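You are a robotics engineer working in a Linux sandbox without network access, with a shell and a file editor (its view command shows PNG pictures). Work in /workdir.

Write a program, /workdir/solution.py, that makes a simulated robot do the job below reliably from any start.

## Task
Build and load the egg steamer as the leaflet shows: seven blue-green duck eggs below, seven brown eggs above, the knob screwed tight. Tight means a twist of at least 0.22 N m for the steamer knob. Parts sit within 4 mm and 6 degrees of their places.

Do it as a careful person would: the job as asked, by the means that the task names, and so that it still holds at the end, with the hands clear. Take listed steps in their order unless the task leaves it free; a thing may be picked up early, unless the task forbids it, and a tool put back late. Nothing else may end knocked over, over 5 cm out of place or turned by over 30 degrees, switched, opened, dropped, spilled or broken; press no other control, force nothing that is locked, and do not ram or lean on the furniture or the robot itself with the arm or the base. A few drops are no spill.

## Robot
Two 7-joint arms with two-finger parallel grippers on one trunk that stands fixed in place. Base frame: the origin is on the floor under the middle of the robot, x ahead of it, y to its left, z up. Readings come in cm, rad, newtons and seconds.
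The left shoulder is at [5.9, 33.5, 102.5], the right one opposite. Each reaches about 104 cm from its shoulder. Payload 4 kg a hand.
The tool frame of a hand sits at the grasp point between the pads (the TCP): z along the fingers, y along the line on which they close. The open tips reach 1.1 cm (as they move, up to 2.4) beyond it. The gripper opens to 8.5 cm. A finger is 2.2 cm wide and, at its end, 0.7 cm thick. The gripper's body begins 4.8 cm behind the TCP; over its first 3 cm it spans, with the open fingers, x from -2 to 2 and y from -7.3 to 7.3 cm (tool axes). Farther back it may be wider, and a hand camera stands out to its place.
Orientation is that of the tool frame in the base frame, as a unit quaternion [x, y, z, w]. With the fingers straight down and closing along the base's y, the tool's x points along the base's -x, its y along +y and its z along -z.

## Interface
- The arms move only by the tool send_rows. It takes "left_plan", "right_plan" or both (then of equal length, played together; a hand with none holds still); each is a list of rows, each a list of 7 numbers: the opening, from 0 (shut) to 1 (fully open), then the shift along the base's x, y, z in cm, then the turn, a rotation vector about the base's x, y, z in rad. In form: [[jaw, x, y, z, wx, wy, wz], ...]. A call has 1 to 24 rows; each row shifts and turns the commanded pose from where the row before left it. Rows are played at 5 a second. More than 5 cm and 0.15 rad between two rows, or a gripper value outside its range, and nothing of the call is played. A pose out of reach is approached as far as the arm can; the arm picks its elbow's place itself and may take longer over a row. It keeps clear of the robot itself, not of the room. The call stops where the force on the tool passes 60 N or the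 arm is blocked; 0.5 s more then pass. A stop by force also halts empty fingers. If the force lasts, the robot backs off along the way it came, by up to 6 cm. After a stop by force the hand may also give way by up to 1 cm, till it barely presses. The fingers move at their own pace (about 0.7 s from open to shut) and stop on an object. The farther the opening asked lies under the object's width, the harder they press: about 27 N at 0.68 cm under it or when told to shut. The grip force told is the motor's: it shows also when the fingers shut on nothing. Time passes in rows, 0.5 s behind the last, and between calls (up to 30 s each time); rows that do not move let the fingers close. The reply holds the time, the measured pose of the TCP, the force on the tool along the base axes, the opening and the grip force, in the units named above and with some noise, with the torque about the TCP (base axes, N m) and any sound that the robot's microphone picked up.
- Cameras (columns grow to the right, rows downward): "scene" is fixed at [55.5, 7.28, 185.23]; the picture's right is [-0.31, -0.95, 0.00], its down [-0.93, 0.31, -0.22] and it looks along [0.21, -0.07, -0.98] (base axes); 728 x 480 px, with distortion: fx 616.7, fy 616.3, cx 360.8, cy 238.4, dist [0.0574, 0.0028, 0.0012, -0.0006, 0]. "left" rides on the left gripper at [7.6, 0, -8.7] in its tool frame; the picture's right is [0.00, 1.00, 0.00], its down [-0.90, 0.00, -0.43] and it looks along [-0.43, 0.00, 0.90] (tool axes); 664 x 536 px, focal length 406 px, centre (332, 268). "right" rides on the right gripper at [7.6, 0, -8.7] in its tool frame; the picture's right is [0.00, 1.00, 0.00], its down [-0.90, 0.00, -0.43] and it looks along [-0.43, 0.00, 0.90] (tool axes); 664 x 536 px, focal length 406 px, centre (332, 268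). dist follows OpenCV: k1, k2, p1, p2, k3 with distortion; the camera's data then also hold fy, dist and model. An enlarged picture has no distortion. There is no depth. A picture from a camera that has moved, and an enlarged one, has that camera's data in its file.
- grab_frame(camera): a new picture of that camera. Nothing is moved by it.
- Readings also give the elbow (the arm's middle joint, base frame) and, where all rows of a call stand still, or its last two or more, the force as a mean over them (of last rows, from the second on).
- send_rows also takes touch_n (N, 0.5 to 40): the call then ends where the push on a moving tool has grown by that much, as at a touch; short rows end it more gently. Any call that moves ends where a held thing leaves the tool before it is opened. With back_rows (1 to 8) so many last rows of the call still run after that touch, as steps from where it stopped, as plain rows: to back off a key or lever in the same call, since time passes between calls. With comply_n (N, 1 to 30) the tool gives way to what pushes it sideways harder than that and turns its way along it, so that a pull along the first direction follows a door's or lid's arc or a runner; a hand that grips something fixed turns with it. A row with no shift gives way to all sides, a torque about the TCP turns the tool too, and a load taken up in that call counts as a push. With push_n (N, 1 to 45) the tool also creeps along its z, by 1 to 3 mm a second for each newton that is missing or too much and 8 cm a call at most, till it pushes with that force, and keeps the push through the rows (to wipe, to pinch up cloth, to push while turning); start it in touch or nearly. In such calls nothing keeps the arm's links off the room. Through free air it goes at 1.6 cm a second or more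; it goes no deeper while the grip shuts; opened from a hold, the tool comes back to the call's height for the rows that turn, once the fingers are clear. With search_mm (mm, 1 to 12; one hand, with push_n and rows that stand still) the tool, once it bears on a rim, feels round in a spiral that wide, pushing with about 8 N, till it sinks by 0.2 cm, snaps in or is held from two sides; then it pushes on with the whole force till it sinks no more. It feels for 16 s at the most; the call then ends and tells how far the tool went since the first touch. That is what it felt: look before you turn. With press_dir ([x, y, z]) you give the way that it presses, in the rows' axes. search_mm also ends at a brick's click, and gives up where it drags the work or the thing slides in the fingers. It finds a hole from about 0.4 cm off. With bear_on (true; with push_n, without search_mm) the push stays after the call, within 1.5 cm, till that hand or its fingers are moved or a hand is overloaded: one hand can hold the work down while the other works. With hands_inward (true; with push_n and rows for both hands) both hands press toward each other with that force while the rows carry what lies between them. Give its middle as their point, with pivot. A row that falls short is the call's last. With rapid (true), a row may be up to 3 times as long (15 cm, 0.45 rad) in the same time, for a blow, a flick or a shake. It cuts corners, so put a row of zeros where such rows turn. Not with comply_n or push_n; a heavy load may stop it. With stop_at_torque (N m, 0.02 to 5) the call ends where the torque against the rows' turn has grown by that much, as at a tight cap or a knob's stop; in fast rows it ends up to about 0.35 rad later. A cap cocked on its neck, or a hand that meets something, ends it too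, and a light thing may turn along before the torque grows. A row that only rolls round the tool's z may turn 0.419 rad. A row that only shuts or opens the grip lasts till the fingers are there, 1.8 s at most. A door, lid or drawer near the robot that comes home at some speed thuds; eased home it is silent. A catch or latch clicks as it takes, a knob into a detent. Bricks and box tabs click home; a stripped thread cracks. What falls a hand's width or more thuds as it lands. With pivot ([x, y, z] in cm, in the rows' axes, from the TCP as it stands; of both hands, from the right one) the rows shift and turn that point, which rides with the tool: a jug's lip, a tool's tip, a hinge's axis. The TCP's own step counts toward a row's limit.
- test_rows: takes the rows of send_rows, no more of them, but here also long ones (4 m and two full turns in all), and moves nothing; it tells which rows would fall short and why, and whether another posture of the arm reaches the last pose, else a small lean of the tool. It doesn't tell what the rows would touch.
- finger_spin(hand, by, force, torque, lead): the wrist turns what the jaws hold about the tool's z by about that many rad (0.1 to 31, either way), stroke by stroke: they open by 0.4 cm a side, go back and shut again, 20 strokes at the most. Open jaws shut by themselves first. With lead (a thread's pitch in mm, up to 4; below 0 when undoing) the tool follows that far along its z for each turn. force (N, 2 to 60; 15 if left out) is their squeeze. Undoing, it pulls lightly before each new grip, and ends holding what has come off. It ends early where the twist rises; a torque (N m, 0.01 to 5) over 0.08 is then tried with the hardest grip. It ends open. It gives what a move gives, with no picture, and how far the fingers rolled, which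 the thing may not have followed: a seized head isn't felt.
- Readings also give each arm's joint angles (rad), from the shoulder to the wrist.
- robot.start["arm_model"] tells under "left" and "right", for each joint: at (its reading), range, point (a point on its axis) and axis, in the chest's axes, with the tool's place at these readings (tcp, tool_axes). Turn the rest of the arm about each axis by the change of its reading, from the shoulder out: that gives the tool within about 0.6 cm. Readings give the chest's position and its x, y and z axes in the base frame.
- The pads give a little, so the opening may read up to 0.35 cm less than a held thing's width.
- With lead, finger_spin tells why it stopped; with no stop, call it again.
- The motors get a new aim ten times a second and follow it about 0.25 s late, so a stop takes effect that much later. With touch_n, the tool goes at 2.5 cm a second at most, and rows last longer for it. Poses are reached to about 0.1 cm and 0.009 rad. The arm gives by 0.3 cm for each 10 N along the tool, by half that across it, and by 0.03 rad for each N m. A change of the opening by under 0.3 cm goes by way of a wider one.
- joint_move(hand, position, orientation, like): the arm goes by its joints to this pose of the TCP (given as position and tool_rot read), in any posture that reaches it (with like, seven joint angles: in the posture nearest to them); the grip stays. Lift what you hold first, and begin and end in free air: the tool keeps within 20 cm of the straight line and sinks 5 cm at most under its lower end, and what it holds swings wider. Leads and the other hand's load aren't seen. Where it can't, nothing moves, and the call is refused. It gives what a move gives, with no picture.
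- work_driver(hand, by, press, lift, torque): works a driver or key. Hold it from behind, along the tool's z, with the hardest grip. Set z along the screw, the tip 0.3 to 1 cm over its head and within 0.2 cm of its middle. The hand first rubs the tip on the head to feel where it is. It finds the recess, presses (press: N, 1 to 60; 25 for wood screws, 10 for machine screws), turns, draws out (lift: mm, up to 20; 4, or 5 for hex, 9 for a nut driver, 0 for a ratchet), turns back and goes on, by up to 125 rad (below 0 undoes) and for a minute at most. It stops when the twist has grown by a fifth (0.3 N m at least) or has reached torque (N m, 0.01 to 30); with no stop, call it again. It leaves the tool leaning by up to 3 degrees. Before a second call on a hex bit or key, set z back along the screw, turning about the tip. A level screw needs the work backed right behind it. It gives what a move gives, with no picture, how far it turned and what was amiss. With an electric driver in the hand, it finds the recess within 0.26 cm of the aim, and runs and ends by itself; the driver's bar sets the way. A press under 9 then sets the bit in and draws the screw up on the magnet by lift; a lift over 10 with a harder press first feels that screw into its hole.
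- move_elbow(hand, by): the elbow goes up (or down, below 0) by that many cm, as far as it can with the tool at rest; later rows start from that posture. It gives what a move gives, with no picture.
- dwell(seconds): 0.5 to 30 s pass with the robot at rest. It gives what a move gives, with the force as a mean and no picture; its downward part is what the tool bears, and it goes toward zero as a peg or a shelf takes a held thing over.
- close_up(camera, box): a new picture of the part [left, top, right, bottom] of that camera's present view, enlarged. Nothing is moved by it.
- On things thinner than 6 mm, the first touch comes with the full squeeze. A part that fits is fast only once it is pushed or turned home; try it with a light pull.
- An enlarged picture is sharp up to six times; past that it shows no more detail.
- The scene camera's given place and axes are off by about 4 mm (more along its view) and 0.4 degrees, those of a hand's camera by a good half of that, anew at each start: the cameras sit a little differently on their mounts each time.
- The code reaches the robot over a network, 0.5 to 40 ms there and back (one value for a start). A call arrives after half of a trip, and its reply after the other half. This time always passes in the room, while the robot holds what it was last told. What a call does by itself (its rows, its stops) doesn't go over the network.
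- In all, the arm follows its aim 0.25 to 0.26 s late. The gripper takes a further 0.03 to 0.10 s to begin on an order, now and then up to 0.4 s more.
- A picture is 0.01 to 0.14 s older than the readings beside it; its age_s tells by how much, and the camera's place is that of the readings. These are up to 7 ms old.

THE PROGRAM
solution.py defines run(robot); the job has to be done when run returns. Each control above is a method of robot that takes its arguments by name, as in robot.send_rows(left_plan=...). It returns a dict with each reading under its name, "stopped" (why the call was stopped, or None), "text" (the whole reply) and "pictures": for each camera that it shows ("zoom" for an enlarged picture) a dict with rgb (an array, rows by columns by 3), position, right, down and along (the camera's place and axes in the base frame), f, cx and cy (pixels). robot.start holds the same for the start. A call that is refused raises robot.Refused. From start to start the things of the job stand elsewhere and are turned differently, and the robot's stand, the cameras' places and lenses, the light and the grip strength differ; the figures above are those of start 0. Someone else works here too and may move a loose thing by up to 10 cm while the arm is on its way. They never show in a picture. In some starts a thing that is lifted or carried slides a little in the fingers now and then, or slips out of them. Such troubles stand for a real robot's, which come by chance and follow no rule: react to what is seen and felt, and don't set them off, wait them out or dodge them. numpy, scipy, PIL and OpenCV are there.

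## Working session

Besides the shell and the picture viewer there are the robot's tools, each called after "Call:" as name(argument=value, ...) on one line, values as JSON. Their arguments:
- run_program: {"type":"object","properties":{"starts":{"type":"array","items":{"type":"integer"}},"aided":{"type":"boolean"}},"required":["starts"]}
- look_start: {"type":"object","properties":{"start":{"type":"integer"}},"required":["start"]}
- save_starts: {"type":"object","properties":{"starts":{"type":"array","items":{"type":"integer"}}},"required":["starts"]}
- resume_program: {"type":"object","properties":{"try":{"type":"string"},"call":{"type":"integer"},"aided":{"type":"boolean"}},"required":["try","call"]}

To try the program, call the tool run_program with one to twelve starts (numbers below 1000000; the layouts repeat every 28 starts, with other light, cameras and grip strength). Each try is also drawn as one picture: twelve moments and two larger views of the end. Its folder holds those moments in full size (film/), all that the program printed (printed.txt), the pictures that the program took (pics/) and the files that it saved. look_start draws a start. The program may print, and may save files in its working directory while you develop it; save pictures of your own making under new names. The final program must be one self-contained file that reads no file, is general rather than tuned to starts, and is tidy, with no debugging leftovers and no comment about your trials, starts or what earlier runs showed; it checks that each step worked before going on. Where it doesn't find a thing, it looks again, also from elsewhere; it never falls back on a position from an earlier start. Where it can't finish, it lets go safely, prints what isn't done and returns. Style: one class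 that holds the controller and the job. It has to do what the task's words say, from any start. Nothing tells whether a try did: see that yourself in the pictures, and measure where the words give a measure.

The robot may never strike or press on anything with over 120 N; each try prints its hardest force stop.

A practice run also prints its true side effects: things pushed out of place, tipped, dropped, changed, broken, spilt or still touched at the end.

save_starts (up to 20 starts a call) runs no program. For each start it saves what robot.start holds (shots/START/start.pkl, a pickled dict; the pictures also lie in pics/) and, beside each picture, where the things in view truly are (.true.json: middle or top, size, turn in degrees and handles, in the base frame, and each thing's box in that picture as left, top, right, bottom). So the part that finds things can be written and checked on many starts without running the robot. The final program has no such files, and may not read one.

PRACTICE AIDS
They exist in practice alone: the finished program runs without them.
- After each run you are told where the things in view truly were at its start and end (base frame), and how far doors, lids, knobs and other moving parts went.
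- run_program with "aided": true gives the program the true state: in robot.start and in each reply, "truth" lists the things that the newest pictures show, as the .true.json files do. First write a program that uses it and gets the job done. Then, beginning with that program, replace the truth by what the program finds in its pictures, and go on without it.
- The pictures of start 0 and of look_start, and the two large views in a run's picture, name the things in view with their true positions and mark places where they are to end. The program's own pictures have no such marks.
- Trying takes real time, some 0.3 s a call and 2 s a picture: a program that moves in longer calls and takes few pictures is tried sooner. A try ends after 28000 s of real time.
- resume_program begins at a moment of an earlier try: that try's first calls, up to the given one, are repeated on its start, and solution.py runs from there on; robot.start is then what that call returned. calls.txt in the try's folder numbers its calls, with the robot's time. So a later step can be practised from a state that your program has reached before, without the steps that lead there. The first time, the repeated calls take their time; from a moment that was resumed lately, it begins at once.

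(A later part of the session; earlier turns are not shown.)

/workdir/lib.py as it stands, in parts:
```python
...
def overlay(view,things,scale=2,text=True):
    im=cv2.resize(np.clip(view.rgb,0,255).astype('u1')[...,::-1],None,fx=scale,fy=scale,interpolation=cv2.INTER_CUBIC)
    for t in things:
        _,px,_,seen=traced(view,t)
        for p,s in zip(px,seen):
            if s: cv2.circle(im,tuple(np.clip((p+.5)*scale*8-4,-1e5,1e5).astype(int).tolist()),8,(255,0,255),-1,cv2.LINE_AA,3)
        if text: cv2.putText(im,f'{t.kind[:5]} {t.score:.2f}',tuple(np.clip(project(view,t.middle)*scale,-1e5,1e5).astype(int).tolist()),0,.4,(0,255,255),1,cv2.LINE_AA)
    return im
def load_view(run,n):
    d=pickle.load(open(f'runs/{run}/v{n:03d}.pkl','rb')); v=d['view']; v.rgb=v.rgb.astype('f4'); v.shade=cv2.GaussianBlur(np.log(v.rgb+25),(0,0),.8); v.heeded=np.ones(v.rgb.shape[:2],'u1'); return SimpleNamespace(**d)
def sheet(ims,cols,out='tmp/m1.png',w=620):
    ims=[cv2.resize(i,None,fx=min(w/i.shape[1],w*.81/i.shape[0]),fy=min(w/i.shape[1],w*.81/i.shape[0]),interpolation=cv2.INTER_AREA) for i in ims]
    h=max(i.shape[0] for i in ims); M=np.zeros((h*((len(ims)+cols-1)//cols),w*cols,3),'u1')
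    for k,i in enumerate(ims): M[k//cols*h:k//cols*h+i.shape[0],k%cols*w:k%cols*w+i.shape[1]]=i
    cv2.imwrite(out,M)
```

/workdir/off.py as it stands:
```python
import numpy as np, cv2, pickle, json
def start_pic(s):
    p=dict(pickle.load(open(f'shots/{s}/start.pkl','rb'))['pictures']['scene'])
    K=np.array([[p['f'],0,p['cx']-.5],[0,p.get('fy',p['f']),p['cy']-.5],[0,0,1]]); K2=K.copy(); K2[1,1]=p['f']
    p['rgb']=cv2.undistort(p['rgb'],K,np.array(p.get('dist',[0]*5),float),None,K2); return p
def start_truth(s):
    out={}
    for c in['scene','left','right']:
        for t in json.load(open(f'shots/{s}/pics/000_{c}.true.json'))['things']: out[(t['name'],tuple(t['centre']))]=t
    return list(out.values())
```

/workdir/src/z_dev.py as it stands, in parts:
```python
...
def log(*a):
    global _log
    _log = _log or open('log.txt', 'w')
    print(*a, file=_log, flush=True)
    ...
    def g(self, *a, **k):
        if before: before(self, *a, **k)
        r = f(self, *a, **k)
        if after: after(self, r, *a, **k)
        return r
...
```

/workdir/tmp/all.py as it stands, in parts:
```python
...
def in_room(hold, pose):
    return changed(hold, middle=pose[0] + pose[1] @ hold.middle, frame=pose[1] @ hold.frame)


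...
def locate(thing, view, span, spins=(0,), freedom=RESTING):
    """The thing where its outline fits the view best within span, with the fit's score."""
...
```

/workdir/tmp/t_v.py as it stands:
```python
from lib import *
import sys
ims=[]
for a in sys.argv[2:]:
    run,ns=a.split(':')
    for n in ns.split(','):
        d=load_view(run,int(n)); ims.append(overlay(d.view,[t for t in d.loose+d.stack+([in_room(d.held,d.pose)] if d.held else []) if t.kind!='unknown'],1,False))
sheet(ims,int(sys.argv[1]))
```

Call:
run_program(starts=[64,65,66,67,68,69,60,85,86,95], aided=true)

```text
start 64: the program ran to its end; ended at 927 s after 517 calls; force stops 0; side effects: none; picture: runs/022_start64/film.png
truly, at the start (base frame, cm): steamer foot middle [80.9, -5.8, 83.1], turned -85.0 degrees; short spacer middle [59.0, -6.6, 75.9], turned 32.0 degrees; duck egg middle [58.1, 25.8, 77.8], turned 9.0 degrees; duck egg middle [58.1, 19.6, 77.8], turned -9.0 degrees; duck egg middle [58.1, 13.4, 77.8], turned 9.0 degrees; duck egg middle [58.1, 7.2, 77.8], turned 24.0 degrees; duck egg middle [63.7, 22.7, 77.9], turned 6.0 degrees; duck egg middle [63.7, 16.5, 77.8], turned 180.0 degrees; duck egg middle [63.7, 10.3, 77.9], turned -6.0 degrees; egg plate middle [79.6, 21.7, 75.0], turned 7.0 degrees; long spacer middle [64.1, 33.1, 76.7], turned -16.0 degrees; hen egg middle [58.0, -30.7, 77.4], turned 92.0 degrees; hen egg middle [58.2, -36.9, 77.5], turned -41.0 degrees; hen egg middle [58.4, -43.1, 77.5], turned 45.0 degrees; hen egg middle [58.7, -49.3, 77.4], turned -144.0 degrees; hen egg middle [63.7, -33.6, 77.5], turned 22.0 degrees
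truly, at the end (base frame, cm): steamer foot middle [80.8, -5.8, 83.1], turned -85.0 degrees; short spacer middle [80.9, -5.9, 75.9], turned 92.0 degrees; duck egg middle [81.6, 0.9, 78.7], turned 106.0 degrees; duck egg middle [87.2, -8.1, 78.7], turned 5.0 degrees; duck egg middle [83.0, -12.2, 78.7], turned -41.0 degrees; duck egg middle [86.6, -2.2, 78.8], turned -155.0 degrees; duck egg middle [77.2, -11.6, 78.7], turned -79.0 degrees; duck egg middle [74.1, -6.6, 78.7], turned -141.0 degrees; duck egg middle [76.0, -1.0, 78.8], turned -126.0 degrees; egg plate middle [80.8, -5.9, 78.0], turned -84.0 degrees; long spacer middle [80.9, -5.9, 81.7], turned -166.0 degrees; hen egg middle [77.2, -11.6, 85.8], turned -135.0 degrees; hen egg middle [86.6, -2.2, 85.8], turned 83.0 degrees; hen egg middle [87.3, -8.0, 85.8], turned -42.0 degrees; hen egg middle [83.1, -12.2, 85.8], turned 127.0 degrees; hen egg middle [81.6, 1.0, 85.9], turned -22.0 degrees
Setback: the knob is not where it was expected.
Setback: the knob is not where it was expected.
Setback: the knob is not where it was expected.
Setback: the knob is not where it was expected.
Not done: tightening

start 65: the program ran to its end; ended at 1210 s after 642 calls; force stops 0; side effects: none; picture: runs/022_start65/film.png
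truly, at the start (base frame, cm): steamer foot middle [84.4, -5.5, 83.1], turned -82.0 degrees; short spacer middle [69.2, -9.5, 75.9], turned -132.0 degrees; duck egg middle [63.1, 30.8, 77.8], turned 9.0 degrees; duck egg middle [63.1, 24.6, 77.8], turned -9.0 degrees; duck egg middle [63.1, 18.4, 77.8], turned 9.0 degrees; duck egg middle [63.1, 12.2, 77.8], turned 24.0 degrees; duck egg middle [68.7, 27.7, 77.9], turned 6.0 degrees; duck egg middle [68.7, 21.5, 77.8], turned 180.0 degrees; duck egg middle [68.7, 15.3, 77.9], turned -6.0 degrees; egg plate middle [84.6, 24.3, 75.0], turned 85.0 degrees; long spacer middle [59.9, -12.9, 76.7], turned -147.0 degrees; hen egg middle [64.2, -22.9, 77.4], turned 91.0 degrees; hen egg middle [64.4, -29.1, 77.5], turned -42.0 degrees; hen egg middle [64.5, -35.3, 77.5], turned 44.0 degrees; hen egg middle [64.6, -41.5, 77.4], turned -145.0 degrees; hen egg middle [69.9, -25.9, 77.5], turned 21.0 degrees
truly, at the end (base frame, cm): steamer foot middle [84.3, -5.5, 83.1], turned -83.0 degrees; duck egg middle [85.0, 1.2, 78.7], turned 70.0 degrees; duck egg middle [90.7, -7.8, 78.7], turned 37.0 degrees; duck egg middle [80.7, -11.3, 78.7], turned -126.0 degrees; duck egg middle [77.6, -6.4, 78.7], turned 169.0 degrees; duck egg middle [79.5, -0.8, 78.7], turned -142.0 degrees; egg plate middle [84.3, -5.6, 78.0], turned 20.0 degrees; hen egg middle [80.7, -11.3, 85.8], turned 169.0 degrees; hen egg middle [90.0, -1.8, 85.8], turned 72.0 degrees; hen egg middle [90.7, -7.7, 85.8], turned 0.0 degrees; hen egg middle [86.6, -11.9, 85.8], turned -78.0 degrees; hen egg middle [77.5, -6.3, 85.8], turned -33.0 degrees; hen egg middle [79.4, -0.7, 85.8], turned -102.0 degrees; hen egg middle [85.0, 1.3, 85.8], turned 52.0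 degrees; egg plate middle [84.3, -5.5, 85.5], turned -134.0 degrees; grip sleeve middle [84.3, -5.5, 88.7], turned -86.0 degrees
Setback: the knob is not where it was expected.
The steamer is built.

start 66: the program ran to its end; ended at 1448 s after 680 calls; force stops 0; side effects: none; picture: runs/022_start66/film.png
truly, at the start (base frame, cm): steamer foot middle [79.8, -5.6, 83.1], turned -94.0 degrees; short spacer middle [65.4, 4.0, 75.1], turned 50.0 degrees; duck egg middle [55.6, 34.8, 77.8], turned 10.0 degrees; duck egg middle [55.8, 28.6, 77.8], turned -8.0 degrees; duck egg middle [55.9, 22.4, 77.8], turned 10.0 degrees; duck egg middle [56.0, 16.2, 77.8], turned 25.0 degrees; duck egg middle [61.3, 31.8, 77.9], turned 8.0 degrees; duck egg middle [61.4, 25.6, 77.8], turned -179.0 degrees; duck egg middle [61.5, 19.4, 77.9], turned -5.0 degrees; egg plate middle [79.5, 28.8, 75.0], turned -79.0 degrees; long spacer middle [54.5, 9.9, 76.7], turned -17.0 degrees; hen egg middle [62.5, -23.7, 77.4], turned 82.0 degrees; hen egg middle [61.7, -29.8, 77.5], turned -51.0 degrees; hen egg middle [60.9, -36.0, 77.5], turned 35.0 degrees; hen egg middle [60.0, -42.1, 77.4], turned -154.0 degrees; hen egg middle [67.7, -27.5, 77.5], turned 12.0 degrees
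truly, at the end (base frame, cm): steamer foot middle [79.8, -5.6, 83.1], turned -94.0 degrees; short spacer middle [65.4, 4.0, 75.1], turned 50.0 degrees; duck egg middle [55.6, 34.8, 77.8], turned 10.0 degrees; duck egg middle [55.8, 28.6, 77.8], turned -8.0 degrees; duck egg middle [55.9, 22.4, 77.8], turned 10.0 degrees; duck egg middle [56.0, 16.2, 77.8], turned 25.0 degrees; duck egg middle [61.3, 31.8, 77.9], turned 8.0 degrees; duck egg middle [61.4, 25.6, 77.8], turned -179.0 degrees; duck egg middle [61.5, 19.4, 77.9], turned -5.0 degrees; egg plate middle [79.5, 28.8, 75.0], turned -79.0 degrees; long spacer middle [54.5, 9.9, 76.7], turned -17.0 degrees; hen egg middle [62.5, -23.7, 77.4], turned 82.0 degrees; hen egg middle [61.7, -29.8, 77.5], turned -51.0 degrees; hen egg middle [60.9, -36.0, 77.5], turned 35.0 degrees; hen egg middle [60.0, -42.1, 77.4], turned -154.0 degrees; hen egg middle [67.7, -27.5, 77.5], turned 12.0 degrees
Setback: not found: long spacer, knob.
Setback: not found: long spacer, knob.
Setback: not found: long spacer, knob.
Setback: not found: long spacer, knob.
Not done: short spacer, plate, duck egg, duck egg, duck egg, duck egg, duck egg, duck egg, duck egg, long spacer, plate, hen egg, hen egg, hen egg, hen egg, hen egg, hen egg, hen egg, sleeve, knob, tightening

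start 67: the program ran to its end; ended at 1137 s after 606 calls; force stops 0; side effects: none; picture: runs/022_start67/film.png
truly, at the start (base frame, cm): steamer foot middle [76.7, 0.6, 83.1], turned -177.0 degrees; short spacer middle [62.5, 6.8, 74.9], turned -89.0 degrees; duck egg middle [61.8, 39.8, 77.8], turned 8.0 degrees; duck egg middle [61.7, 33.6, 77.8], turned -10.0 degrees; duck egg middle [61.6, 27.4, 77.8], turned 8.0 degrees; duck egg middle [61.5, 21.2, 77.8], turned 23.0 degrees; duck egg middle [67.3, 36.6, 77.9], turned 6.0 degrees; duck egg middle [67.2, 30.4, 77.8], turned 179.0 degrees; duck egg middle [67.1, 24.2, 77.9], turned -7.0 degrees; egg plate middle [87.2, 28.7, 75.0], turned 6.0 degrees; long spacer middle [63.1, -4.8, 76.7], turned 17.0 degrees; hen egg middle [56.7, -19.8, 77.4], turned 94.0 degrees; hen egg middle [57.2, -26.0, 77.5], turned -38.0 degrees; hen egg middle [57.7, -32.2, 77.5], turned 48.0 degrees; hen egg middle [58.2, -38.3, 77.4], turned -142.0 degrees; hen egg middle [62.5, -22.4, 77.5], turned 24.0 degrees
truly, at the end (base frame, cm): steamer foot middle [76.6, 0.6, 83.1], turned -177.0 degrees; short spacer middle [76.7, 0.6, 75.9], turned 142.0 degrees; duck egg middle [77.1, 7.4, 78.7], turned 91.0 degrees; duck egg middle [83.1, -1.3, 78.7], turned -91.0 degrees; duck egg middle [79.1, -5.6, 78.7], turned -73.0 degrees; duck egg middle [82.2, 4.5, 78.7], turned -172.0 degrees; duck egg middle [73.2, -5.2, 78.7], turned -101.0 degrees; duck egg middle [69.8, -0.3, 78.7], turned -35.0 degrees; duck egg middle [71.7, 5.3, 78.8], turned -176.0 degrees; egg plate middle [76.6, 0.7, 78.0], turned -81.0 degrees; long spacer middle [76.7, 0.7, 81.7], turned -79.0 degrees; hen egg middle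 [78.9, -5.8, 85.8], turned -73.0 degrees; hen egg middle [82.5, 4.2, 85.8], turned -62.0 degrees; hen egg middle [77.5, 7.4, 85.8], turned 80.0 degrees; hen egg middle [83.1, -1.6, 85.8], turned -106.0 degrees; hen egg middle [71.9, 5.5, 85.8], turned 82.0 degrees
The steamer is built.

start 68: the program ran to its end; ended at 739 s after 342 calls; force stops 0; side effects: none; picture: runs/022_start68/film.png
truly, at the start (base frame, cm): steamer foot middle [74.1, 7.3, 83.1], turned -89.0 degrees; short spacer middle [54.5, -8.8, 75.1], turned 33.0 degrees; duck egg middle [58.1, 40.8, 77.8], turned 9.0 degrees; duck egg middle [58.1, 34.6, 77.8], turned -9.0 degrees; duck egg middle [58.1, 28.4, 77.8], turned 9.0 degrees; duck egg middle [58.1, 22.2, 77.8], turned 24.0 degrees; duck egg middle [63.7, 37.7, 77.9], turned 6.0 degrees; duck egg middle [63.7, 31.5, 77.8], turned 180.0 degrees; duck egg middle [63.7, 25.3, 77.9], turned -6.0 degrees; egg plate middle [79.5, 29.5, 75.0], turned -90.0 degrees; long spacer middle [51.3, 11.5, 76.7], turned 110.0 degrees; hen egg middle [59.0, -16.1, 77.4], turned 92.0 degrees; hen egg middle [59.2, -22.3, 77.5], turned -41.0 degrees; hen egg middle [59.4, -28.5, 77.5], turned 45.0 degrees; hen egg middle [59.6, -34.7, 77.4], turned -144.0 degrees; hen egg middle [64.7, -19.0, 77.5], turned 22.0 degrees
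truly, at the end (base frame, cm): steamer foot middle [74.1, 7.3, 83.1], turned -89.0 degrees; short spacer middle [54.5, -8.8, 75.1], turned 33.0 degrees; duck egg middle [58.1, 40.8, 77.8], turned 9.0 degrees; duck egg middle [58.1, 34.6, 77.8], turned -9.0 degrees; duck egg middle [58.1, 28.4, 77.8], turned 9.0 degrees; duck egg middle [58.1, 22.2, 77.8], turned 24.0 degrees; duck egg middle [63.7, 37.7, 77.9], turned 6.0 degrees; duck egg middle [63.7, 31.5, 77.8], turned 180.0 degrees; duck egg middle [63.7, 25.3, 77.9], turned -6.0 degrees; egg plate middle [79.5, 29.5, 75.0], turned -90.0 degrees; long spacer middle [51.3, 11.5, 76.7], turned 110.0 degrees; hen egg middle [59.0, -16.1, 77.4], turned 92.0 degrees; hen egg middle [59.2, -22.3, 77.5], turned -41.0 degrees; hen egg middle [59.4, -28.5, 77.5], turned 45.0 degrees; hen egg middle [59.6, -34.7, 77.4], turned -144.0 degrees; hen egg middle [64.7, -19.0, 77.5], turned 22.0 degrees
Setback: not found: long spacer.
Setback: no pose for this step can be reached.
Setback: no pose for this step can be reached.
Setback: no pose for this step can be reached.
Not done: short spacer, plate, duck egg, duck egg, duck egg, duck egg, duck egg, duck egg, duck egg, long spacer, plate, hen egg, hen egg, hen egg, hen egg, hen egg, hen egg, hen egg, sleeve, knob, tightening

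start 69: the program ran to its end; ended at 1118 s after 606 calls; force stops 0; side effects: none; picture: runs/022_start69/film.png
truly, at the start (base frame, cm): steamer foot middle [78.1, 0.9, 83.1], turned -97.0 degrees; short spacer middle [54.3, 8.8, 75.1], turned 59.0 degrees; duck egg middle [57.0, 35.6, 77.8], turned 14.0 degrees; duck egg middle [57.6, 29.4, 77.8], turned -4.0 degrees; duck egg middle [58.2, 23.2, 77.8], turned 14.0 degrees; duck egg middle [58.7, 17.1, 77.8], turned 29.0 degrees; duck egg middle [62.9, 33.0, 77.9], turned 12.0 degrees; duck egg middle [63.4, 26.8, 77.8], turned -175.0 degrees; duck egg middle [64.0, 20.7, 77.9], turned -1.0 degrees; egg plate middle [79.1, 26.6, 75.0], turned -90.0 degrees; long spacer middle [63.9, -6.2, 76.7], turned 143.0 degrees; hen egg middle [58.5, -16.6, 77.4], turned 91.0 degrees; hen egg middle [58.6, -22.8, 77.5], turned -41.0 degrees; hen egg middle [58.8, -29.0, 77.5], turned 45.0 degrees; hen egg middle [59.0, -35.2, 77.4], turned -145.0 degrees; hen egg middle [64.1, -19.6, 77.5], turned 21.0 degrees
truly, at the end (base frame, cm): steamer foot middle [78.0, 1.0, 83.1], turned -97.0 degrees; short spacer middle [78.0, 0.9, 75.9], turned 115.0 degrees; duck egg middle [78.5, 7.7, 78.7], turned 110.0 degrees; duck egg middle [80.4, -5.4, 78.7], turned -74.0 degrees; duck egg middle [84.4, -1.1, 78.7], turned -67.0 degrees; duck egg middle [83.6, 4.7, 78.7], turned -171.0 degrees; duck egg middle [74.5, -5.0, 78.7], turned -29.0 degrees; duck egg middle [71.2, -0.1, 78.8], turned -77.0 degrees; duck egg middle [73.0, 5.6, 78.7], turned -103.0 degrees; egg plate middle [78.0, 0.9, 78.0], turned -133.0 degrees; long spacer middle [78.0, 0.9, 81.7], turned 14.0 degrees; hen egg middle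 [80.6, -5.3, 85.8], turned -87.0 degrees; hen egg middle [83.4, 5.0, 85.8], turned -116.0 degrees; hen egg middle [84.5, -0.8, 85.8], turned -140.0 degrees; hen egg middle [74.7, -5.0, 85.8], turned -131.0 degrees; hen egg middle [71.3, -0.2, 85.8], turned -107.0 degrees
The steamer is built.

start 60: the program ran to its end; ended at 1196 s after 638 calls; force stops 0; side effects: none; picture: runs/022_start60/film.png
truly, at the start (base frame, cm): steamer foot middle [76.3, 8.9, 83.1], turned -94.0 degrees; short spacer middle [61.0, 6.1, 75.9], turned -43.0 degrees; duck egg middle [57.7, 45.9, 77.8], turned 9.0 degrees; duck egg middle [57.7, 39.7, 77.8], turned -9.0 degrees; duck egg middle [57.7, 33.5, 77.8], turned 9.0 degrees; duck egg middle [57.7, 27.3, 77.8], turned 24.0 degrees; duck egg middle [63.3, 42.8, 77.9], turned 6.0 degrees; duck egg middle [63.3, 36.6, 77.8], turned 180.0 degrees; duck egg middle [63.3, 30.4, 77.9], turned -6.0 degrees; egg plate middle [82.7, 33.7, 75.0], turned -72.0 degrees; long spacer middle [53.1, 15.9, 74.9], turned -88.0 degrees; hen egg middle [60.5, -7.9, 77.4], turned 88.0 degrees; hen egg middle [60.3, -14.1, 77.5], turned -45.0 degrees; hen egg middle [60.1, -20.3, 77.5], turned 41.0 degrees; hen egg middle [59.9, -26.5, 77.4], turned -148.0 degrees; hen egg middle [66.0, -11.2, 77.5], turned 18.0 degrees
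truly, at the end (base frame, cm): steamer foot middle [76.3, 8.9, 83.1], turned -94.0 degrees; duck egg middle [81.4, 13.3, 78.8], turned -45.0 degrees; duck egg middle [73.6, 2.6, 78.7], turned -161.0 degrees; duck egg middle [83.0, 7.6, 78.7], turned -129.0 degrees; duck egg middle [76.0, 15.7, 78.8], turned -85.0 degrees; duck egg middle [70.8, 12.9, 78.7], turned -141.0 degrees; duck egg middle [69.7, 7.1, 78.7], turned -93.0 degrees; duck egg middle [79.5, 2.9, 78.8], turned -106.0 degrees; egg plate middle [76.3, 8.9, 78.0], turned -126.0 degrees; long spacer middle [76.4, 8.9, 81.7], turned 12.0 degrees; hen egg middle [83.0, 7.5, 85.8], turned -6.0 degrees; hen egg middle [76.3, 15.6, 85.8], turned 116.0 degrees; hen egg middle [81.6, 13.2, 85.8], turned 46.0 degrees; hen egg middle [79.5, 2.8, 85.8], turned -18.0 degrees; hen egg middle [73.6, 2.7, 85.8], turned 130.0 degrees; hen egg middle [69.8, 7.2, 85.8], turned 134.0 degrees
The steamer is built.

start 85: the program ran to its end; ended at 1132 s after 632 calls; force stops 0; side effects: none; picture: runs/022_start85/film.png
truly, at the start (base frame, cm): steamer foot middle [75.8, 3.0, 83.1], turned -89.0 degrees; short spacer middle [71.8, 19.9, 75.1], turned 1.0 degrees; duck egg middle [58.1, 38.6, 77.8], turned 9.0 degrees; duck egg middle [58.1, 32.4, 77.8], turned -9.0 degrees; duck egg middle [58.2, 26.2, 77.8], turned 9.0 degrees; duck egg middle [58.3, 20.0, 77.8], turned 24.0 degrees; duck egg middle [63.7, 35.6, 77.9], turned 7.0 degrees; duck egg middle [63.8, 29.4, 77.8], turned -180.0 degrees; duck egg middle [63.8, 23.2, 77.9], turned -6.0 degrees; egg plate middle [81.1, 41.5, 75.0], turned 110.0 degrees; long spacer middle [54.7, 8.2, 76.7], turned 16.0 degrees; hen egg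 middle [55.8, -12.5, 77.4], turned 90.0 degrees; hen egg middle [55.8, -18.7, 77.5], turned -43.0 degrees; hen egg middle [55.9, -24.9, 77.5], turned 43.0 degrees; hen egg middle [55.9, -31.1, 77.4], turned -146.0 degrees; hen egg middle [61.4, -15.5, 77.5], turned 20.0 degrees
truly, at the end (base frame, cm): steamer foot middle [75.6, 3.0, 83.1], turned -89.0 degrees; short spacer middle [75.6, 3.0, 75.9], turned 41.0 degrees; duck egg middle [75.8, 9.8, 78.7], turned -78.0 degrees; duck egg middle [82.0, 1.3, 78.8], turned -38.0 degrees; duck egg middle [78.3, -3.3, 78.7], turned -79.0 degrees; duck egg middle [81.0, 7.0, 78.7], turned 30.0 degrees; duck egg middle [72.4, -3.0, 78.8], turned 127.0 degrees; duck egg middle [68.8, 1.7, 78.7], turned 72.0 degrees; duck egg middle [70.4, 7.4, 78.8], turned 19.0 degrees; egg plate middle [75.5, 3.0, 78.0], turned 24.0 degrees; long spacer middle [75.6, 3.0, 81.7], turned -110.0 degrees; hen egg middle [82.2, 1.1, 85.8], turned 98.0 degrees; hen egg middle [81.1, 6.9, 85.9], turned -53.0 degrees; hen egg middle [76.0, 9.8, 85.8], turned 31.0 degrees; hen egg middle [78.2, -3.3, 85.8], turned 57.0 degrees; hen egg middle [72.4, -3.0, 85.8], turned 157.0 degrees
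The steamer is built.

start 86: the program ran to its end; ended at 1118 s after 623 calls; force stops 0; side effects: none; picture: runs/022_start86/film.png
truly, at the start (base frame, cm): steamer foot middle [82.8, 5.4, 83.1], turned -84.0 degrees; short spacer middle [57.5, 29.0, 75.1], turned -120.0 degrees; duck egg middle [63.1, 40.8, 77.8], turned 9.0 degrees; duck egg middle [63.1, 34.6, 77.8], turned -9.0 degrees; duck egg middle [63.1, 28.4, 77.8], turned 9.0 degrees; duck egg middle [63.1, 22.2, 77.8], turned 24.0 degrees; duck egg middle [68.7, 37.7, 77.9], turned 6.0 degrees; duck egg middle [68.7, 31.5, 77.8], turned 180.0 degrees; duck egg middle [68.7, 25.3, 77.9], turned -6.0 degrees; egg plate middle [84.7, 32.2, 75.0], turned -98.0 degrees; long spacer middle [68.0, 13.5, 76.7], turned -178.0 degrees; hen egg middle [64.5, -14.4, 77.4], turned 101.0 degrees; hen egg middle [65.8, -20.5, 77.5], turned -31.0 degrees; hen egg middle [67.0, -26.6, 77.5], turned 55.0 degrees; hen egg middle [68.3, -32.6, 77.4], turned -135.0 degrees; hen egg middle [70.6, -16.3, 77.5], turned 31.0 degrees
truly, at the end (base frame, cm): steamer foot middle [82.8, 5.4, 83.1], turned -84.0 degrees; short spacer middle [82.8, 5.4, 75.9], turned -50.0 degrees; duck egg middle [82.9, 12.1, 78.8], turned 93.0 degrees; duck egg middle [85.6, -0.8, 78.7], turned -121.0 degrees; duck egg middle [89.3, 3.7, 78.7], turned -81.0 degrees; duck egg middle [88.1, 9.5, 78.7], turned 32.0 degrees; duck egg middle [79.7, -0.7, 78.7], turned -165.0 degrees; duck egg middle [76.1, 3.9, 78.7], turned -4.0 degrees; duck egg middle [77.6, 9.7, 78.8], turned -176.0 degrees; egg plate middle [82.7, 5.3, 78.0], turned -130.0 degrees; long spacer middle [82.8, 5.3, 81.7], turned 49.0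 degrees; hen egg middle [85.6, -0.8, 85.8], turned -106.0 degrees; hen egg middle [88.1, 9.6, 85.8], turned -3.0 degrees; hen egg middle [89.4, 3.8, 85.8], turned -7.0 degrees; hen egg middle [79.7, -0.6, 85.8], turned -106.0 degrees; hen egg middle [82.9, 12.2, 85.8], turned 70.0 degrees
The steamer is built.

start 95: the program ran to its end; ended at 1252 s after 693 calls; force stops 0; side effects: none; picture: runs/022_start95/film.png
truly, at the start (base frame, cm): steamer foot middle [76.7, 0.6, 83.1], turned -177.0 degrees; short spacer middle [62.5, 6.8, 74.9], turned -89.0 degrees; duck egg middle [61.8, 39.8, 77.8], turned 8.0 degrees; duck egg middle [61.7, 33.6, 77.8], turned -10.0 degrees; duck egg middle [61.6, 27.4, 77.8], turned 8.0 degrees; duck egg middle [61.5, 21.2, 77.8], turned 23.0 degrees; duck egg middle [67.3, 36.6, 77.9], turned 6.0 degrees; duck egg middle [67.2, 30.4, 77.8], turned 179.0 degrees; duck egg middle [67.1, 24.2, 77.9], turned -7.0 degrees; egg plate middle [87.2, 28.7, 75.0], turned 6.0 degrees; long spacer middle [63.1, -4.8, 76.7], turned 17.0 degrees; hen egg middle [56.7, -19.8, 77.4], turned 94.0 degrees; hen egg middle [57.2, -26.0, 77.5], turned -38.0 degrees; hen egg middle [57.7, -32.2, 77.5], turned 48.0 degrees; hen egg middle [58.2, -38.3, 77.4], turned -142.0 degrees; hen egg middle [62.5, -22.4, 77.5], turned 24.0 degrees
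truly, at the end (base frame, cm): steamer foot middle [76.6, 0.7, 83.1], turned -177.0 degrees; short spacer middle [76.7, 0.7, 75.9], turned 151.0 degrees; duck egg middle [77.2, 7.5, 78.7], turned 98.0 degrees; duck egg middle [83.0, -1.5, 78.7], turned 59.0 degrees; duck egg middle [79.0, -5.7, 78.7], turned -136.0 degrees; duck egg middle [82.3, 4.5, 78.8], turned -140.0 degrees; duck egg middle [73.1, -5.1, 78.7], turned 177.0 degrees; duck egg middle [69.8, -0.2, 78.7], turned -29.0 degrees; duck egg middle [71.7, 5.4, 78.7], turned -162.0 degrees; egg plate middle [76.6, 0.7, 78.0], turned -83.0 degrees; long spacer middle [76.7, 0.7, 81.7], turned -80.0 degrees; hen egg middle [78.8, -5.8, 85.8], turned -58.0 degrees; hen egg middle [77.6, 7.4, 85.8], turned 85.0 degrees; hen egg middle [82.5, 4.2, 85.8], turned 67.0 degrees; hen egg middle [83.0, -1.7, 85.8], turned -95.0 degrees; hen egg middle [72.9, -5.0, 85.8], turned -114.0 degrees
The steamer is built.
```

```bash
cd /workdir; ./tr 022_start64 5 0 200 | head -24; ./tr 022_start65 4 0 200; for s in 66 68; do echo == $s; grep -B1 "speck\|TROUBLE" runs/022_start$s/log.txt | grep -v "^--\|t=" | cut -c1-150 | head -24; done
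```

```text
 t=853.5 joint l n=0 [38.01 43.06 98.01] [-0. 0. -0.] F[-0.6, -0.2, -0.7] T[-0.01, -0.02, 0.01] w4.95 q[-0.3 0.1 0. 1.9 -0. 1.1 0.3] e[ 12. 35. 144.] hand: left 
STEP tightening 20 t=853.5 wall=1578 call=472
 t=857.8 r n=16 [76.23 -7.68 97.97] [20. 50. 0.] F[0.4, 0.0, -0.2] T[-0.02, -0.01, -0.01] w4.98 q[ 0.4 0.6 0.2 1.5 -0.8 0.1 0.7] e[ 29. -23. 136.] 
 settled 0.05 cm 0.00 deg
 view 75
TROUBLE RuntimeError: the knob is not where it was expected last fit knob [82.71 -4.58 93.16] 0.41 [do_job, do_step, tighten_knob, find]
--
 view 76
STEP tightening 20 t=866.8 wall=1604 call=482
 t=876.8 r n=16 [76.4 -7.57 97.94] [20. 50. -0.] F[-0.6, -1.0, -0.5] T[0.02, -0.02, 0.0] w4.97 q[ 0.4 0.6 0.2 1.5 -0.8 0.1 0.8] e[ 29. -22. 136.] 
 settled 0.05 cm 0.00 deg
 view 77
TROUBLE RuntimeError: the knob is not where it was expected last fit knob [82.75 -4.55 93.16] 0.41 [do_job, do_step, tighten_knob, find]
--
 view 78
STEP tightening 20 t=885.8 wall=1635 call=492
 t=896.1 r n=16 [76.25 -7.61 97.79] [20. 50. 0.] F[-0.4, 0.4, 0.3] T[-0.02, -0.05, 0.02] w4.97 q[ 0.4 0.6 0.2 1.5 -0.9 0.1 0.8] e[ 29. -23. 136.] 
 settled 0.05 cm 0.00 deg
 view 79
TROUBLE RuntimeError: the knob is not where it was expected last fit knob [82.66 -4.51 93.16] 0.42 [do_job, do_step, tighten_knob, find]
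--
 view 80
STEP tightening 20 t=905.1 wall=1668 call=502
 t=915.1 r n=16 [76.33 -7.74 98.04] [20. 50. -0.] F[-0.1, -0.4, -0.3] T[-0.04, 0.0, 0.01] w4.98 q[ 0.4 0.6 0.2 1.5 -0.9 0.1 0.8] e[ 29. -23. 136.] 
 t=815.5 l n=16 [54.76 -4.93 80.78] [-38. 45. -0.] F[0.3, 0.1, -0.1] T[-0.03, -0.03, 0.02] w5.19 q[ 0.7 0.8 0.1 2. 0.1 -0.5 -0.1] e[ 29. 14. 132.] 
 grasp knob left cost -2.82 jaw 5.1 hold [-0.57 0. 1.52] tilt 45 of 312
 settled 0.04 cm 0.11 deg
 view 72
TROUBLE RuntimeError: the knob is not where it was expected last fit knob [57.62 -8.04 75.15] 0.13 [do_job, do_step, start_knob, take_part, pick, find]
== 66
  view 11
    speck [ 59.25 -15.25  77.15] []
  view 12
    speck [78.5  18.25 77.15] [('sleeve', 0.0, 76.2, 0.94)]
    speck [78.5  18.25 77.15] []
  view 13
    speck [ 60.75 -13.75  77.15] []
  view 14
    speck [83.25  3.25 77.15] []
  view 15
    speck [61.25 -9.25 77.15] []
  view 16
    speck [61.75 -7.25 77.15] []
  view 17
    speck [ 61.5  -12.    77.15] []
  view 19
    speck [79.75  4.75 77.15] []
  view 20
    speck [66.    3.75 77.15] [('short spacer', 0.0, 75.1, 0.84), ('short spacer', 90.0, 74.9, 0.43)]
    speck [66.    3.75 77.15] []
  view 21
    speck [77.75  4.5  77.15] []
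  view 23
    speck [66.   -5.   77.15] []
== 68
  view 10
    speck [83.   -6.75 77.15] []
  view 12
    speck [57.75  4.75 77.15] [('knob', 0.0, 75.9, 0.72)]
    speck [57.75  4.75 77.15] []
  view 13
    speck [89.   -4.   77.15] []
  view 14
    speck [54.5  -9.   77.15] [('sleeve', 0.0, 76.2, 0.92), ('short spacer', 0.0, 75.1, 0.85), ('short spacer', 90.0, 74.9, 0.53)]
    speck [54.5  -9.   77.15] [('short spacer', 0.0, 75.1, 0.85), ('short spacer', 90.0, 74.9, 0.53)]
    speck [54.5  -9.   77.15] []
  view 15
    speck [87.25 -3.25 77.15] []
  view 16
    speck [81.    0.75 77.15] []
  view 18
    speck [68.75 -1.5  77.15] []
  view 19
    speck [65.25 -5.5  77.15] []
  view 21
    speck [110.25  49.    77.15] []
  view 22
    speck [112.    49.75  77.15] []
  view 23
```

```bash
cd /workdir && ./py tmp/t_v.py 2 022_start64:75 022_start66:10 022_start68:9 022_start65:72; grep -n "view\|scene" runs/022_start66/log.txt | sed -n '15,24p';grep -n "view\|scene" runs/022_start68/log.txt | sed -n '15,22p'
```

```text
112:  view 11
118:  view 12
124:  view 13
130:  view 14
135:  view 15
142:  view 16
146:  view 17
153:  view 18
157:  view 19
162:  view 20
112:  view 11
116:  view 12
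124:  view 13
129:  view 14
138:  view 15
143:  view 16
148:  view 17
152:  view 18
```

View /workdir/tmp/m1.png

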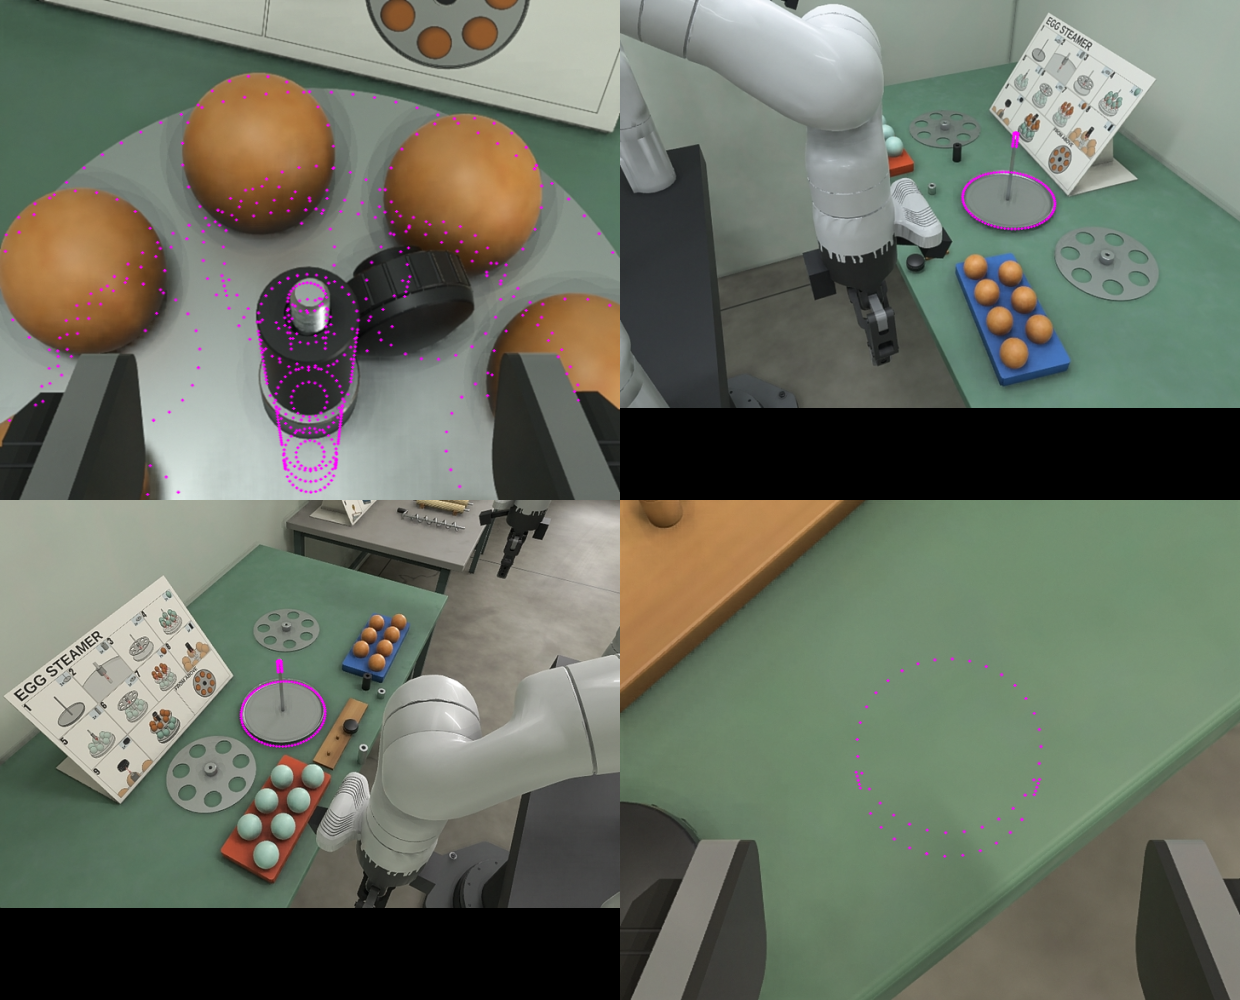

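```bash
cd /workdir && W=200 Q='s/ q\[.*e\[[^]]*\]//' ./lg 022_start64 "knob" '1,32p'; for s in 60 65 67 69 85 86 95; do W=170 Q='s/ q\[.*e\[[^]]*\]//' ./lg 022_start$s "knob" '1,100p' | grep -A1 "search_mm" | cut -c1-260; done
```

```text
sed: -e expression #1, char 6: extra characters after command
sed: -e expression #1, char 7: extra characters after command
sed: -e expression #1, char 7: extra characters after command
sed: -e expression #1, char 7: extra characters after command
sed: -e expression #1, char 7: extra characters after command
sed: -e expression #1, char 7: extra characters after command
sed: -e expression #1, char 7: extra characters after command
sed: -e expression #1, char 7: extra characters after command
```

```bash
cd /workdir && cat > lg <<'E'
#!/bin/bash
# lg run step_regex [sed range] : compact log of a step (Q=1 keeps joints)
grep -v "^    S \|^    T \|close_up\|settled\|^survey" /workdir/runs/$1/log.txt | awk -v p="^STEP $2" '/^STEP/{on=($0~p)} on' | sed "s/send_ //; s/'stopped in row \([0-9]*\)[^]]\{0,22\}\([^]]*\)/STOP \1 \2/; s/ g[0-9.]* / /; s/  */ /g; s/[{}']//g" | { [ -n "$Q" ] && cat || sed 's/ q\[[^]]*\]//; s/ e\[[^]]*\]//'; } | cut -c1-${W:-190} | sed -n "${3:-1,60}p"
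E
W=330 ./lg 022_start64 "knob" '1,32p'; for s in 60 65 67 69 85 86 95; do W=130 ./lg 022_start$s "knob" '1,100p' | grep -B1 -A1 "search_mm" ; done
```

```text
sed: -e expression #1, char 6: extra characters after command
sed: -e expression #1, char 7: extra characters after command
sed: -e expression #1, char 7: extra characters after command
sed: -e expression #1, char 7: extra characters after command
sed: -e expression #1, char 7: extra characters after command
sed: -e expression #1, char 7: extra characters after command
sed: -e expression #1, char 7: extra characters after command
sed: -e expression #1, char 7: extra characters after command
```

```bash
cd /workdir && W=330 ./lg 022_start64 "knob" '1,32'; for s in 60 65 67 69 85 86 95; do W=90 ./lg 022_start$s "knob" '1,100' | grep -B1 -A1 "search_mm\|n=3 " | tail -3; done
```

```text
STEP knob 19 t=806.8 wall=1491 call=449
 t=814.7 l n=20 [ 50.92 -22.12 80.95] [-0. 45. -0.] F[-0.3, -0.5, -0.3] T[-0.01, 0.01, 0.01] w5.25 
 grasp knob left cost -2.43 jaw 5.1 hold [-0.57 0. 1.52] tilt 45 of 44
 view 72
 find knob score 0.64 at [ 55.63 -21.95 75.15] d [-0.29 0.2 0. ] turn [ 0. -0. -4.]
 t=819.5 l n=15 [ 54.95 -21.95 76.55] [-0. 45. -0.] F[-0.3, -0.1, 0.3] T[-0.01, 0.02, 0.0] w5.25 touch_n: 4 
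 t=820.6 l n=1 [ 54.92 -21.95 76.52] [-0. 45. -0.] F[-0.7, -0.1, 0.3] T[0.02, -0.03, 0.02] w3.68 
 t=822.2 l n=5 [ 54.98 -22. 79.51] [-0. 45. -0.] F[0.1, 0.5, 0.0] T[-0.04, 0.05, -0.02] w3.68 
 t=825.3 l n=10 [72.4 -6.89 95.91] [ 7. 46. -0.] F[-0.3, 0.5, 0.5] T[-0.01, 0.0, -0.03] w3.68 
 view 73
 hold knob [-0.48 0. 1.47] score 0.71 -> d [ 0.07 -0.08 0.12] turn [ 0.19 -0.25 0.19]
 view 74
 find rod score 0.58 at [80.78 -5.85 83.12] d [-0.11 0.01 -0. ] turn [ 0. 0. -0.]
 t=829.5 l n=6 [79.89 -5.95 95.29] [ 8. 46. -1.] F[0.0, -0.3, 0.0] T[-0.02, 0.0, -0.01] w3.68 
 t=831.1 l n=10 [79.99 -6.05 94.81] [ 8. 46. -1.] F[0.4, 0.3, 0.7] T[-0.06, -0.02, -0.03] w3.68 touch_n: 2.5 [STOP 5 e ]
 t=836.9 l n=3 [80.31 -6.07 94.55] [ 7. 46. -1.] F[1.9, -1.7, 1.0] T[0.0, -0.03, 0.04] w3.68 push_n: 4, search_mm: 3, press_dir: [0, 0, -1] [the left tool went since the first touch: [0.3, -0.05, -0.23], STOP 3 and bears again, or is held from two sides; the commanded pose is now the measured one]
 t=840.5 l n=12 [80.57 -5.35 94.61] [-63. 46. -1.] F[-1.2, -3.6, 2.9] T[-0.09, 0.01, 0.01] w3.68 stop_at_torque: 0.13 
 t=842.3 l n=1 [80.57 -5.36 94.58] [-63. 46. -1.] F[-0.1, 0.4, -0.3] T[0.0, 0.01, 0.01] w4.95 
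 t=844.0 l n=6 [ 78.71 -1.24 100.25] [-63. 46. -1.] F[0.7, 0.2, 0.0] T[0.0, -0.02, -0.01] w4.95 
 t=844.0 grab_frame scene
 t=848.9 l n=18 [37.9 43.06 98.13] [-0. 0. -0.] F[-0.2, 0.9, 0.5] T[0.0, 0.0, -0.02] w4.95 
 t=853.5 joint l n=0 [38.01 43.06 98.01] [-0. 0. -0.] F[-0.6, -0.2, -0.7] T[-0.01, -0.02, 0.01] w4.95 hand: left 
 t=895.5 r n=10 [76.02 8.39 94.88] [66. 45. -0.] F[0.6, -0.4, -0.7] T[0.02, 0.02, -0.02] w
 t=901.2 r n=3 [76.01 8.3 94.38] [66. 45. -0.] F[-0.4, -0.9, 0.1] T[-0.01, -0.05, -0.01] w
 t=904.1 r n=12 [75.81 8.9 94.36] [-4. 45. 0.] F[-0.6, 0.9, -2.4] T[0.02, 0.03, -0.05] w3.
 t=876.1 r n=10 [84.13 -5.9 94.31] [55. 45. 0.] F[0.2, 0.2, 0.8] T[0.0, -0.02, 0.03] w3.5 
 t=893.2 r n=3 [84.11 -5.91 94.29] [52. 46. 0.] F[0.2, 7.7, 2.6] T[-0.07, -0.2, 0.04] w3.5
 t=896.1 r n=11 [83.94 -5.4 94.3 ] [-16. 46. 1.] F[0.8, 6.7, 3.3] T[0.0, -0.04, 0.03] w3.5
 t=855.9 l n=10 [76.1 0.53 94.28] [10. 44. -0.] F[0.3, 0.3, -0.3] T[0.01, 0.0, 0.02] w3.58
 t=873.0 l n=3 [76.08 0.5 94.27] [13. 45. -0.] F[-0.4, 4.1, 1.6] T[-0.06, -0.12, 0.04] w3.
 t=875.9 l n=12 [76.41 1.16 94.24] [-60. 44. 0.] F[0.2, 7.3, -0.8] T[0.19, -0.08, 0.02] w3
 t=829.7 l n=10 [77.53 0.77 94.87] [11. 45. -0.] F[-0.1, -0.2, -0.2] T[0.02, -0.01, -0.01]
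 t=833.6 l n=3 [77.34 0.78 94.35] [11. 45. 0.] F[0.2, -0.1, -0.2] T[0.04, 0.02, 0.02] w3.5
 t=837.5 l n=12 [77.66 1.55 94.36] [-59. 45. -0.] F[0.7, 2.7, 0.2] T[0.03, -0.03, 0.01] w3
 t=785.4 r n=10 [75.43 2.35 94.33] [63. 45. -0.] F[-0.5, 0.2, 0.3] T[0.05, 0.05, -0.01] w3
 t=796.0 r n=3 [75.45 2.36 94.32] [63. 45. -0.] F[0.3, -0.6, 1.5] T[-0.02, 0.02, -0.03] w3
 t=799.0 r n=12 [75.06 3.1 94.31] [-8. 45. -0.] F[0.5, 0.7, 0.1] T[0.01, 0.01, 0.0] w3.57 
 t=815.8 r n=10 [82.29 4.85 94.27] [47. 45. 0.] F[0.5, 0.5, 0.7] T[0.07, -0.05, 0.0] w3.54
 t=824.7 r n=3 [82.28 4.86 94.26] [46. 45. -0.] F[-0.4, -0.3, 0.9] T[0.02, -0.01, -0.01] w
 t=827.2 r n=10 [82.05 5.46 94.23] [-8. 45. -0.] F[1.6, -1.1, 0.3] T[0.02, 0.0, -0.01] w3.
 t=865.4 l n=10 [76.15 0.5 94.83] [10. 45. -0.] F[0.0, -0.7, -0.2] T[-0.02, -0.02, 0.0] w3
 t=882.9 l n=3 [76.07 0.5 94.37] [11. 46. 0.] F[4.6, -3.6, 3.1] T[0.09, -0.16, 0.01] w3.62
 t=885.9 l n=12 [76.37 1.23 94.33] [-60. 46. 0.] F[7.8, -5.3, 0.8] T[-0.24, -0.11, 0.02] w
```

```bash
cd /workdir && cat > tmp/t_l.py <<'E'
from lib import *
ims=[]
d=load_view('022_start64',72); k=[t for t in d.loose if t.kind=='knob'][0]; a=locate(k,d.view,1.2); print(a.middle,a.score); ims.append(overlay(d.view,[a],1))
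d=load_view('022_start64',73); d2=load_view('022_start64',74); ims.append(overlay(d.view,[in_room(d2.held,d.pose)],1))
a=locate(d2.stack[1],d2.view,1.3); print(a.middle,a.score,d2.stack[1].middle); ims.append(overlay(d2.view,[a],1))
d2=load_view('018_start61',73);a=locate(d2.stack[1],d2.view,1.3); print(a.middle,a.score,d2.stack[1].middle); ims.append(overlay(d2.view,[a],1))
sheet(ims,2,w=600)
E
./py tmp/t_l.py; grep -h "hold knob\|find knob" runs/022*/log.txt | cut -c1-110; for s in 60 65 67 69 85 86 95; do ./lg 022_start$s "knob" '1,100' | grep "find rod"|cut -c1-90; done
```

```text
[ 55.63 -21.95  75.15] 0.6386600091746283
[80.78 -5.85 83.12] 0.5137160655511156 [80.89 -5.87 83.12]
[80.52  6.   83.12] 0.5153356994333018 [80.5   6.   83.12]
    find knob score 0.82 at [53.9  20.68 75.15] d [-0.02  0.03 -0.  ] turn [-0.  0.  4.]
    hold knob [-0.61  0.    1.49] score 0.91 -> d [ 0.13  0.02 -0.19] turn [0.   0.28 0.  ]
    find knob score 0.74 at [76.19  8.78 93.12] d [-0.07 -0.04 -0.  ] turn [-0.  0.  0.]
    find knob score 0.64 at [ 55.63 -21.95  75.15] d [-0.29  0.2   0.  ] turn [ 0. -0. -4.]
    hold knob [-0.48  0.    1.47] score 0.71 -> d [ 0.07 -0.08  0.12] turn [ 0.19 -0.25  0.19]
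    find knob score 0.70 at [60.02 -1.45 75.15] d [-0.07  0.01  0.  ] turn [ 0.  0. -4.]
    hold knob [-0.6   0.    1.43] score 0.82 -> d [ 0.03 -0.1  -0.14] turn [-0.04 -0.06 -0.04]
    find knob score 0.80 at [84.41 -5.48 92.98] d [ 0.05 -0.05 -0.  ] turn [-0.  0.  0.]
    find knob score 0.81 at [53.28 -4.28 75.15] d [ 0.03  0.02 -0.  ] turn [0. 0. 4.]
    hold knob [-0.49  0.    1.45] score 0.88 -> d [ 0.04  0.03 -0.26] turn [0.12 0.22 0.12]
    find knob score 0.80 at [76.62  0.62 93.11] d [ 0.01  0.05 -0.  ] turn [-0.  0. -0.]
    find knob score 0.74 at [54.76 -3.84 75.15] d [-0.04 -0.02  0.  ] turn [ 0. -0. -4.]
    hold knob [-0.6   0.    1.47] score 0.94 -> d [ 0.12 -0.03 -0.22] turn [0.05 0.07 0.05]
    find knob score 0.70 at [77.88  1.01 93.12] d [ 0.01  0.1  -0.  ] turn [ 0.  0. -0.]
    find knob score 0.88 at [ 72.53 -16.25  75.15] d [-0.    0.06 -0.  ] turn [-0.  0.  4.]
    hold knob [-0.48  0.    1.57] score 0.90 -> d [ 0.1  -0.01 -0.18] turn [0.07 0.24 0.07]
    find knob score 0.77 at [75.76  2.99 93.06] d [ 0.   -0.01 -0.  ] turn [-0.  0. -0.]
    find knob score 0.79 at [64.14  5.72 75.95] d [-0.02  0.02  0.  ] turn [-0.  0.  4.]
    hold knob [-0.47  0.    1.5 ] score 0.87 -> d [ 0.09  0.01 -0.13] turn [-0.08  0.   -0.08]
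    find knob score 0.82 at [82.76  5.44 93.02] d [-0.    0.08 -0.  ] turn [0. 0. 0.]
    find knob score 0.78 at [53.26 -4.25 75.15] d [ 0.    0.02 -0.  ] turn [0. 0. 4.]
    hold knob [-0.59  0.    1.5 ] score 0.90 -> d [ 0.07 -0.01 -0.14] turn [0.01 0.05 0.01]
    find knob score 0.80 at [76.7   0.7  93.05] d [ 0.03  0.07 -0.  ] turn [-0.  0. -0.]
 find rod score 0.57 at [76.27 8.85 83.12] d [ 0.02 0.04 -0. ] turn [-0. 0. -0.]
 find rod score 0.67 at [84.41 -5.47 83.12] d [ 0.02 -0.07 -0. ] turn [-0. 0. -0.]
 find rod score 0.64 at [76.67 0.59 83.12] d [-0.05 -0.03 -0. ] turn [-0. 0. -0.]
 find rod score 0.66 at [78. 0.94 83.12] d [ 0.01 -0.05 -0. ] turn [-0. 0. 0.]
 find rod score 0.53 at [75.82 3.02 83.12] d [-0.01 0.01 -0. ] turn [-0. 0. 0.]
 find rod score 0.71 at [82.76 5.39 83.12] d [-0.02 -0.04 -0. ] turn [0. 0. 0.]
 find rod score 0.61 at [76.68 0.65 83.12] d [-0.02 -0.02 -0. ] turn [0. 0. 0.]
```

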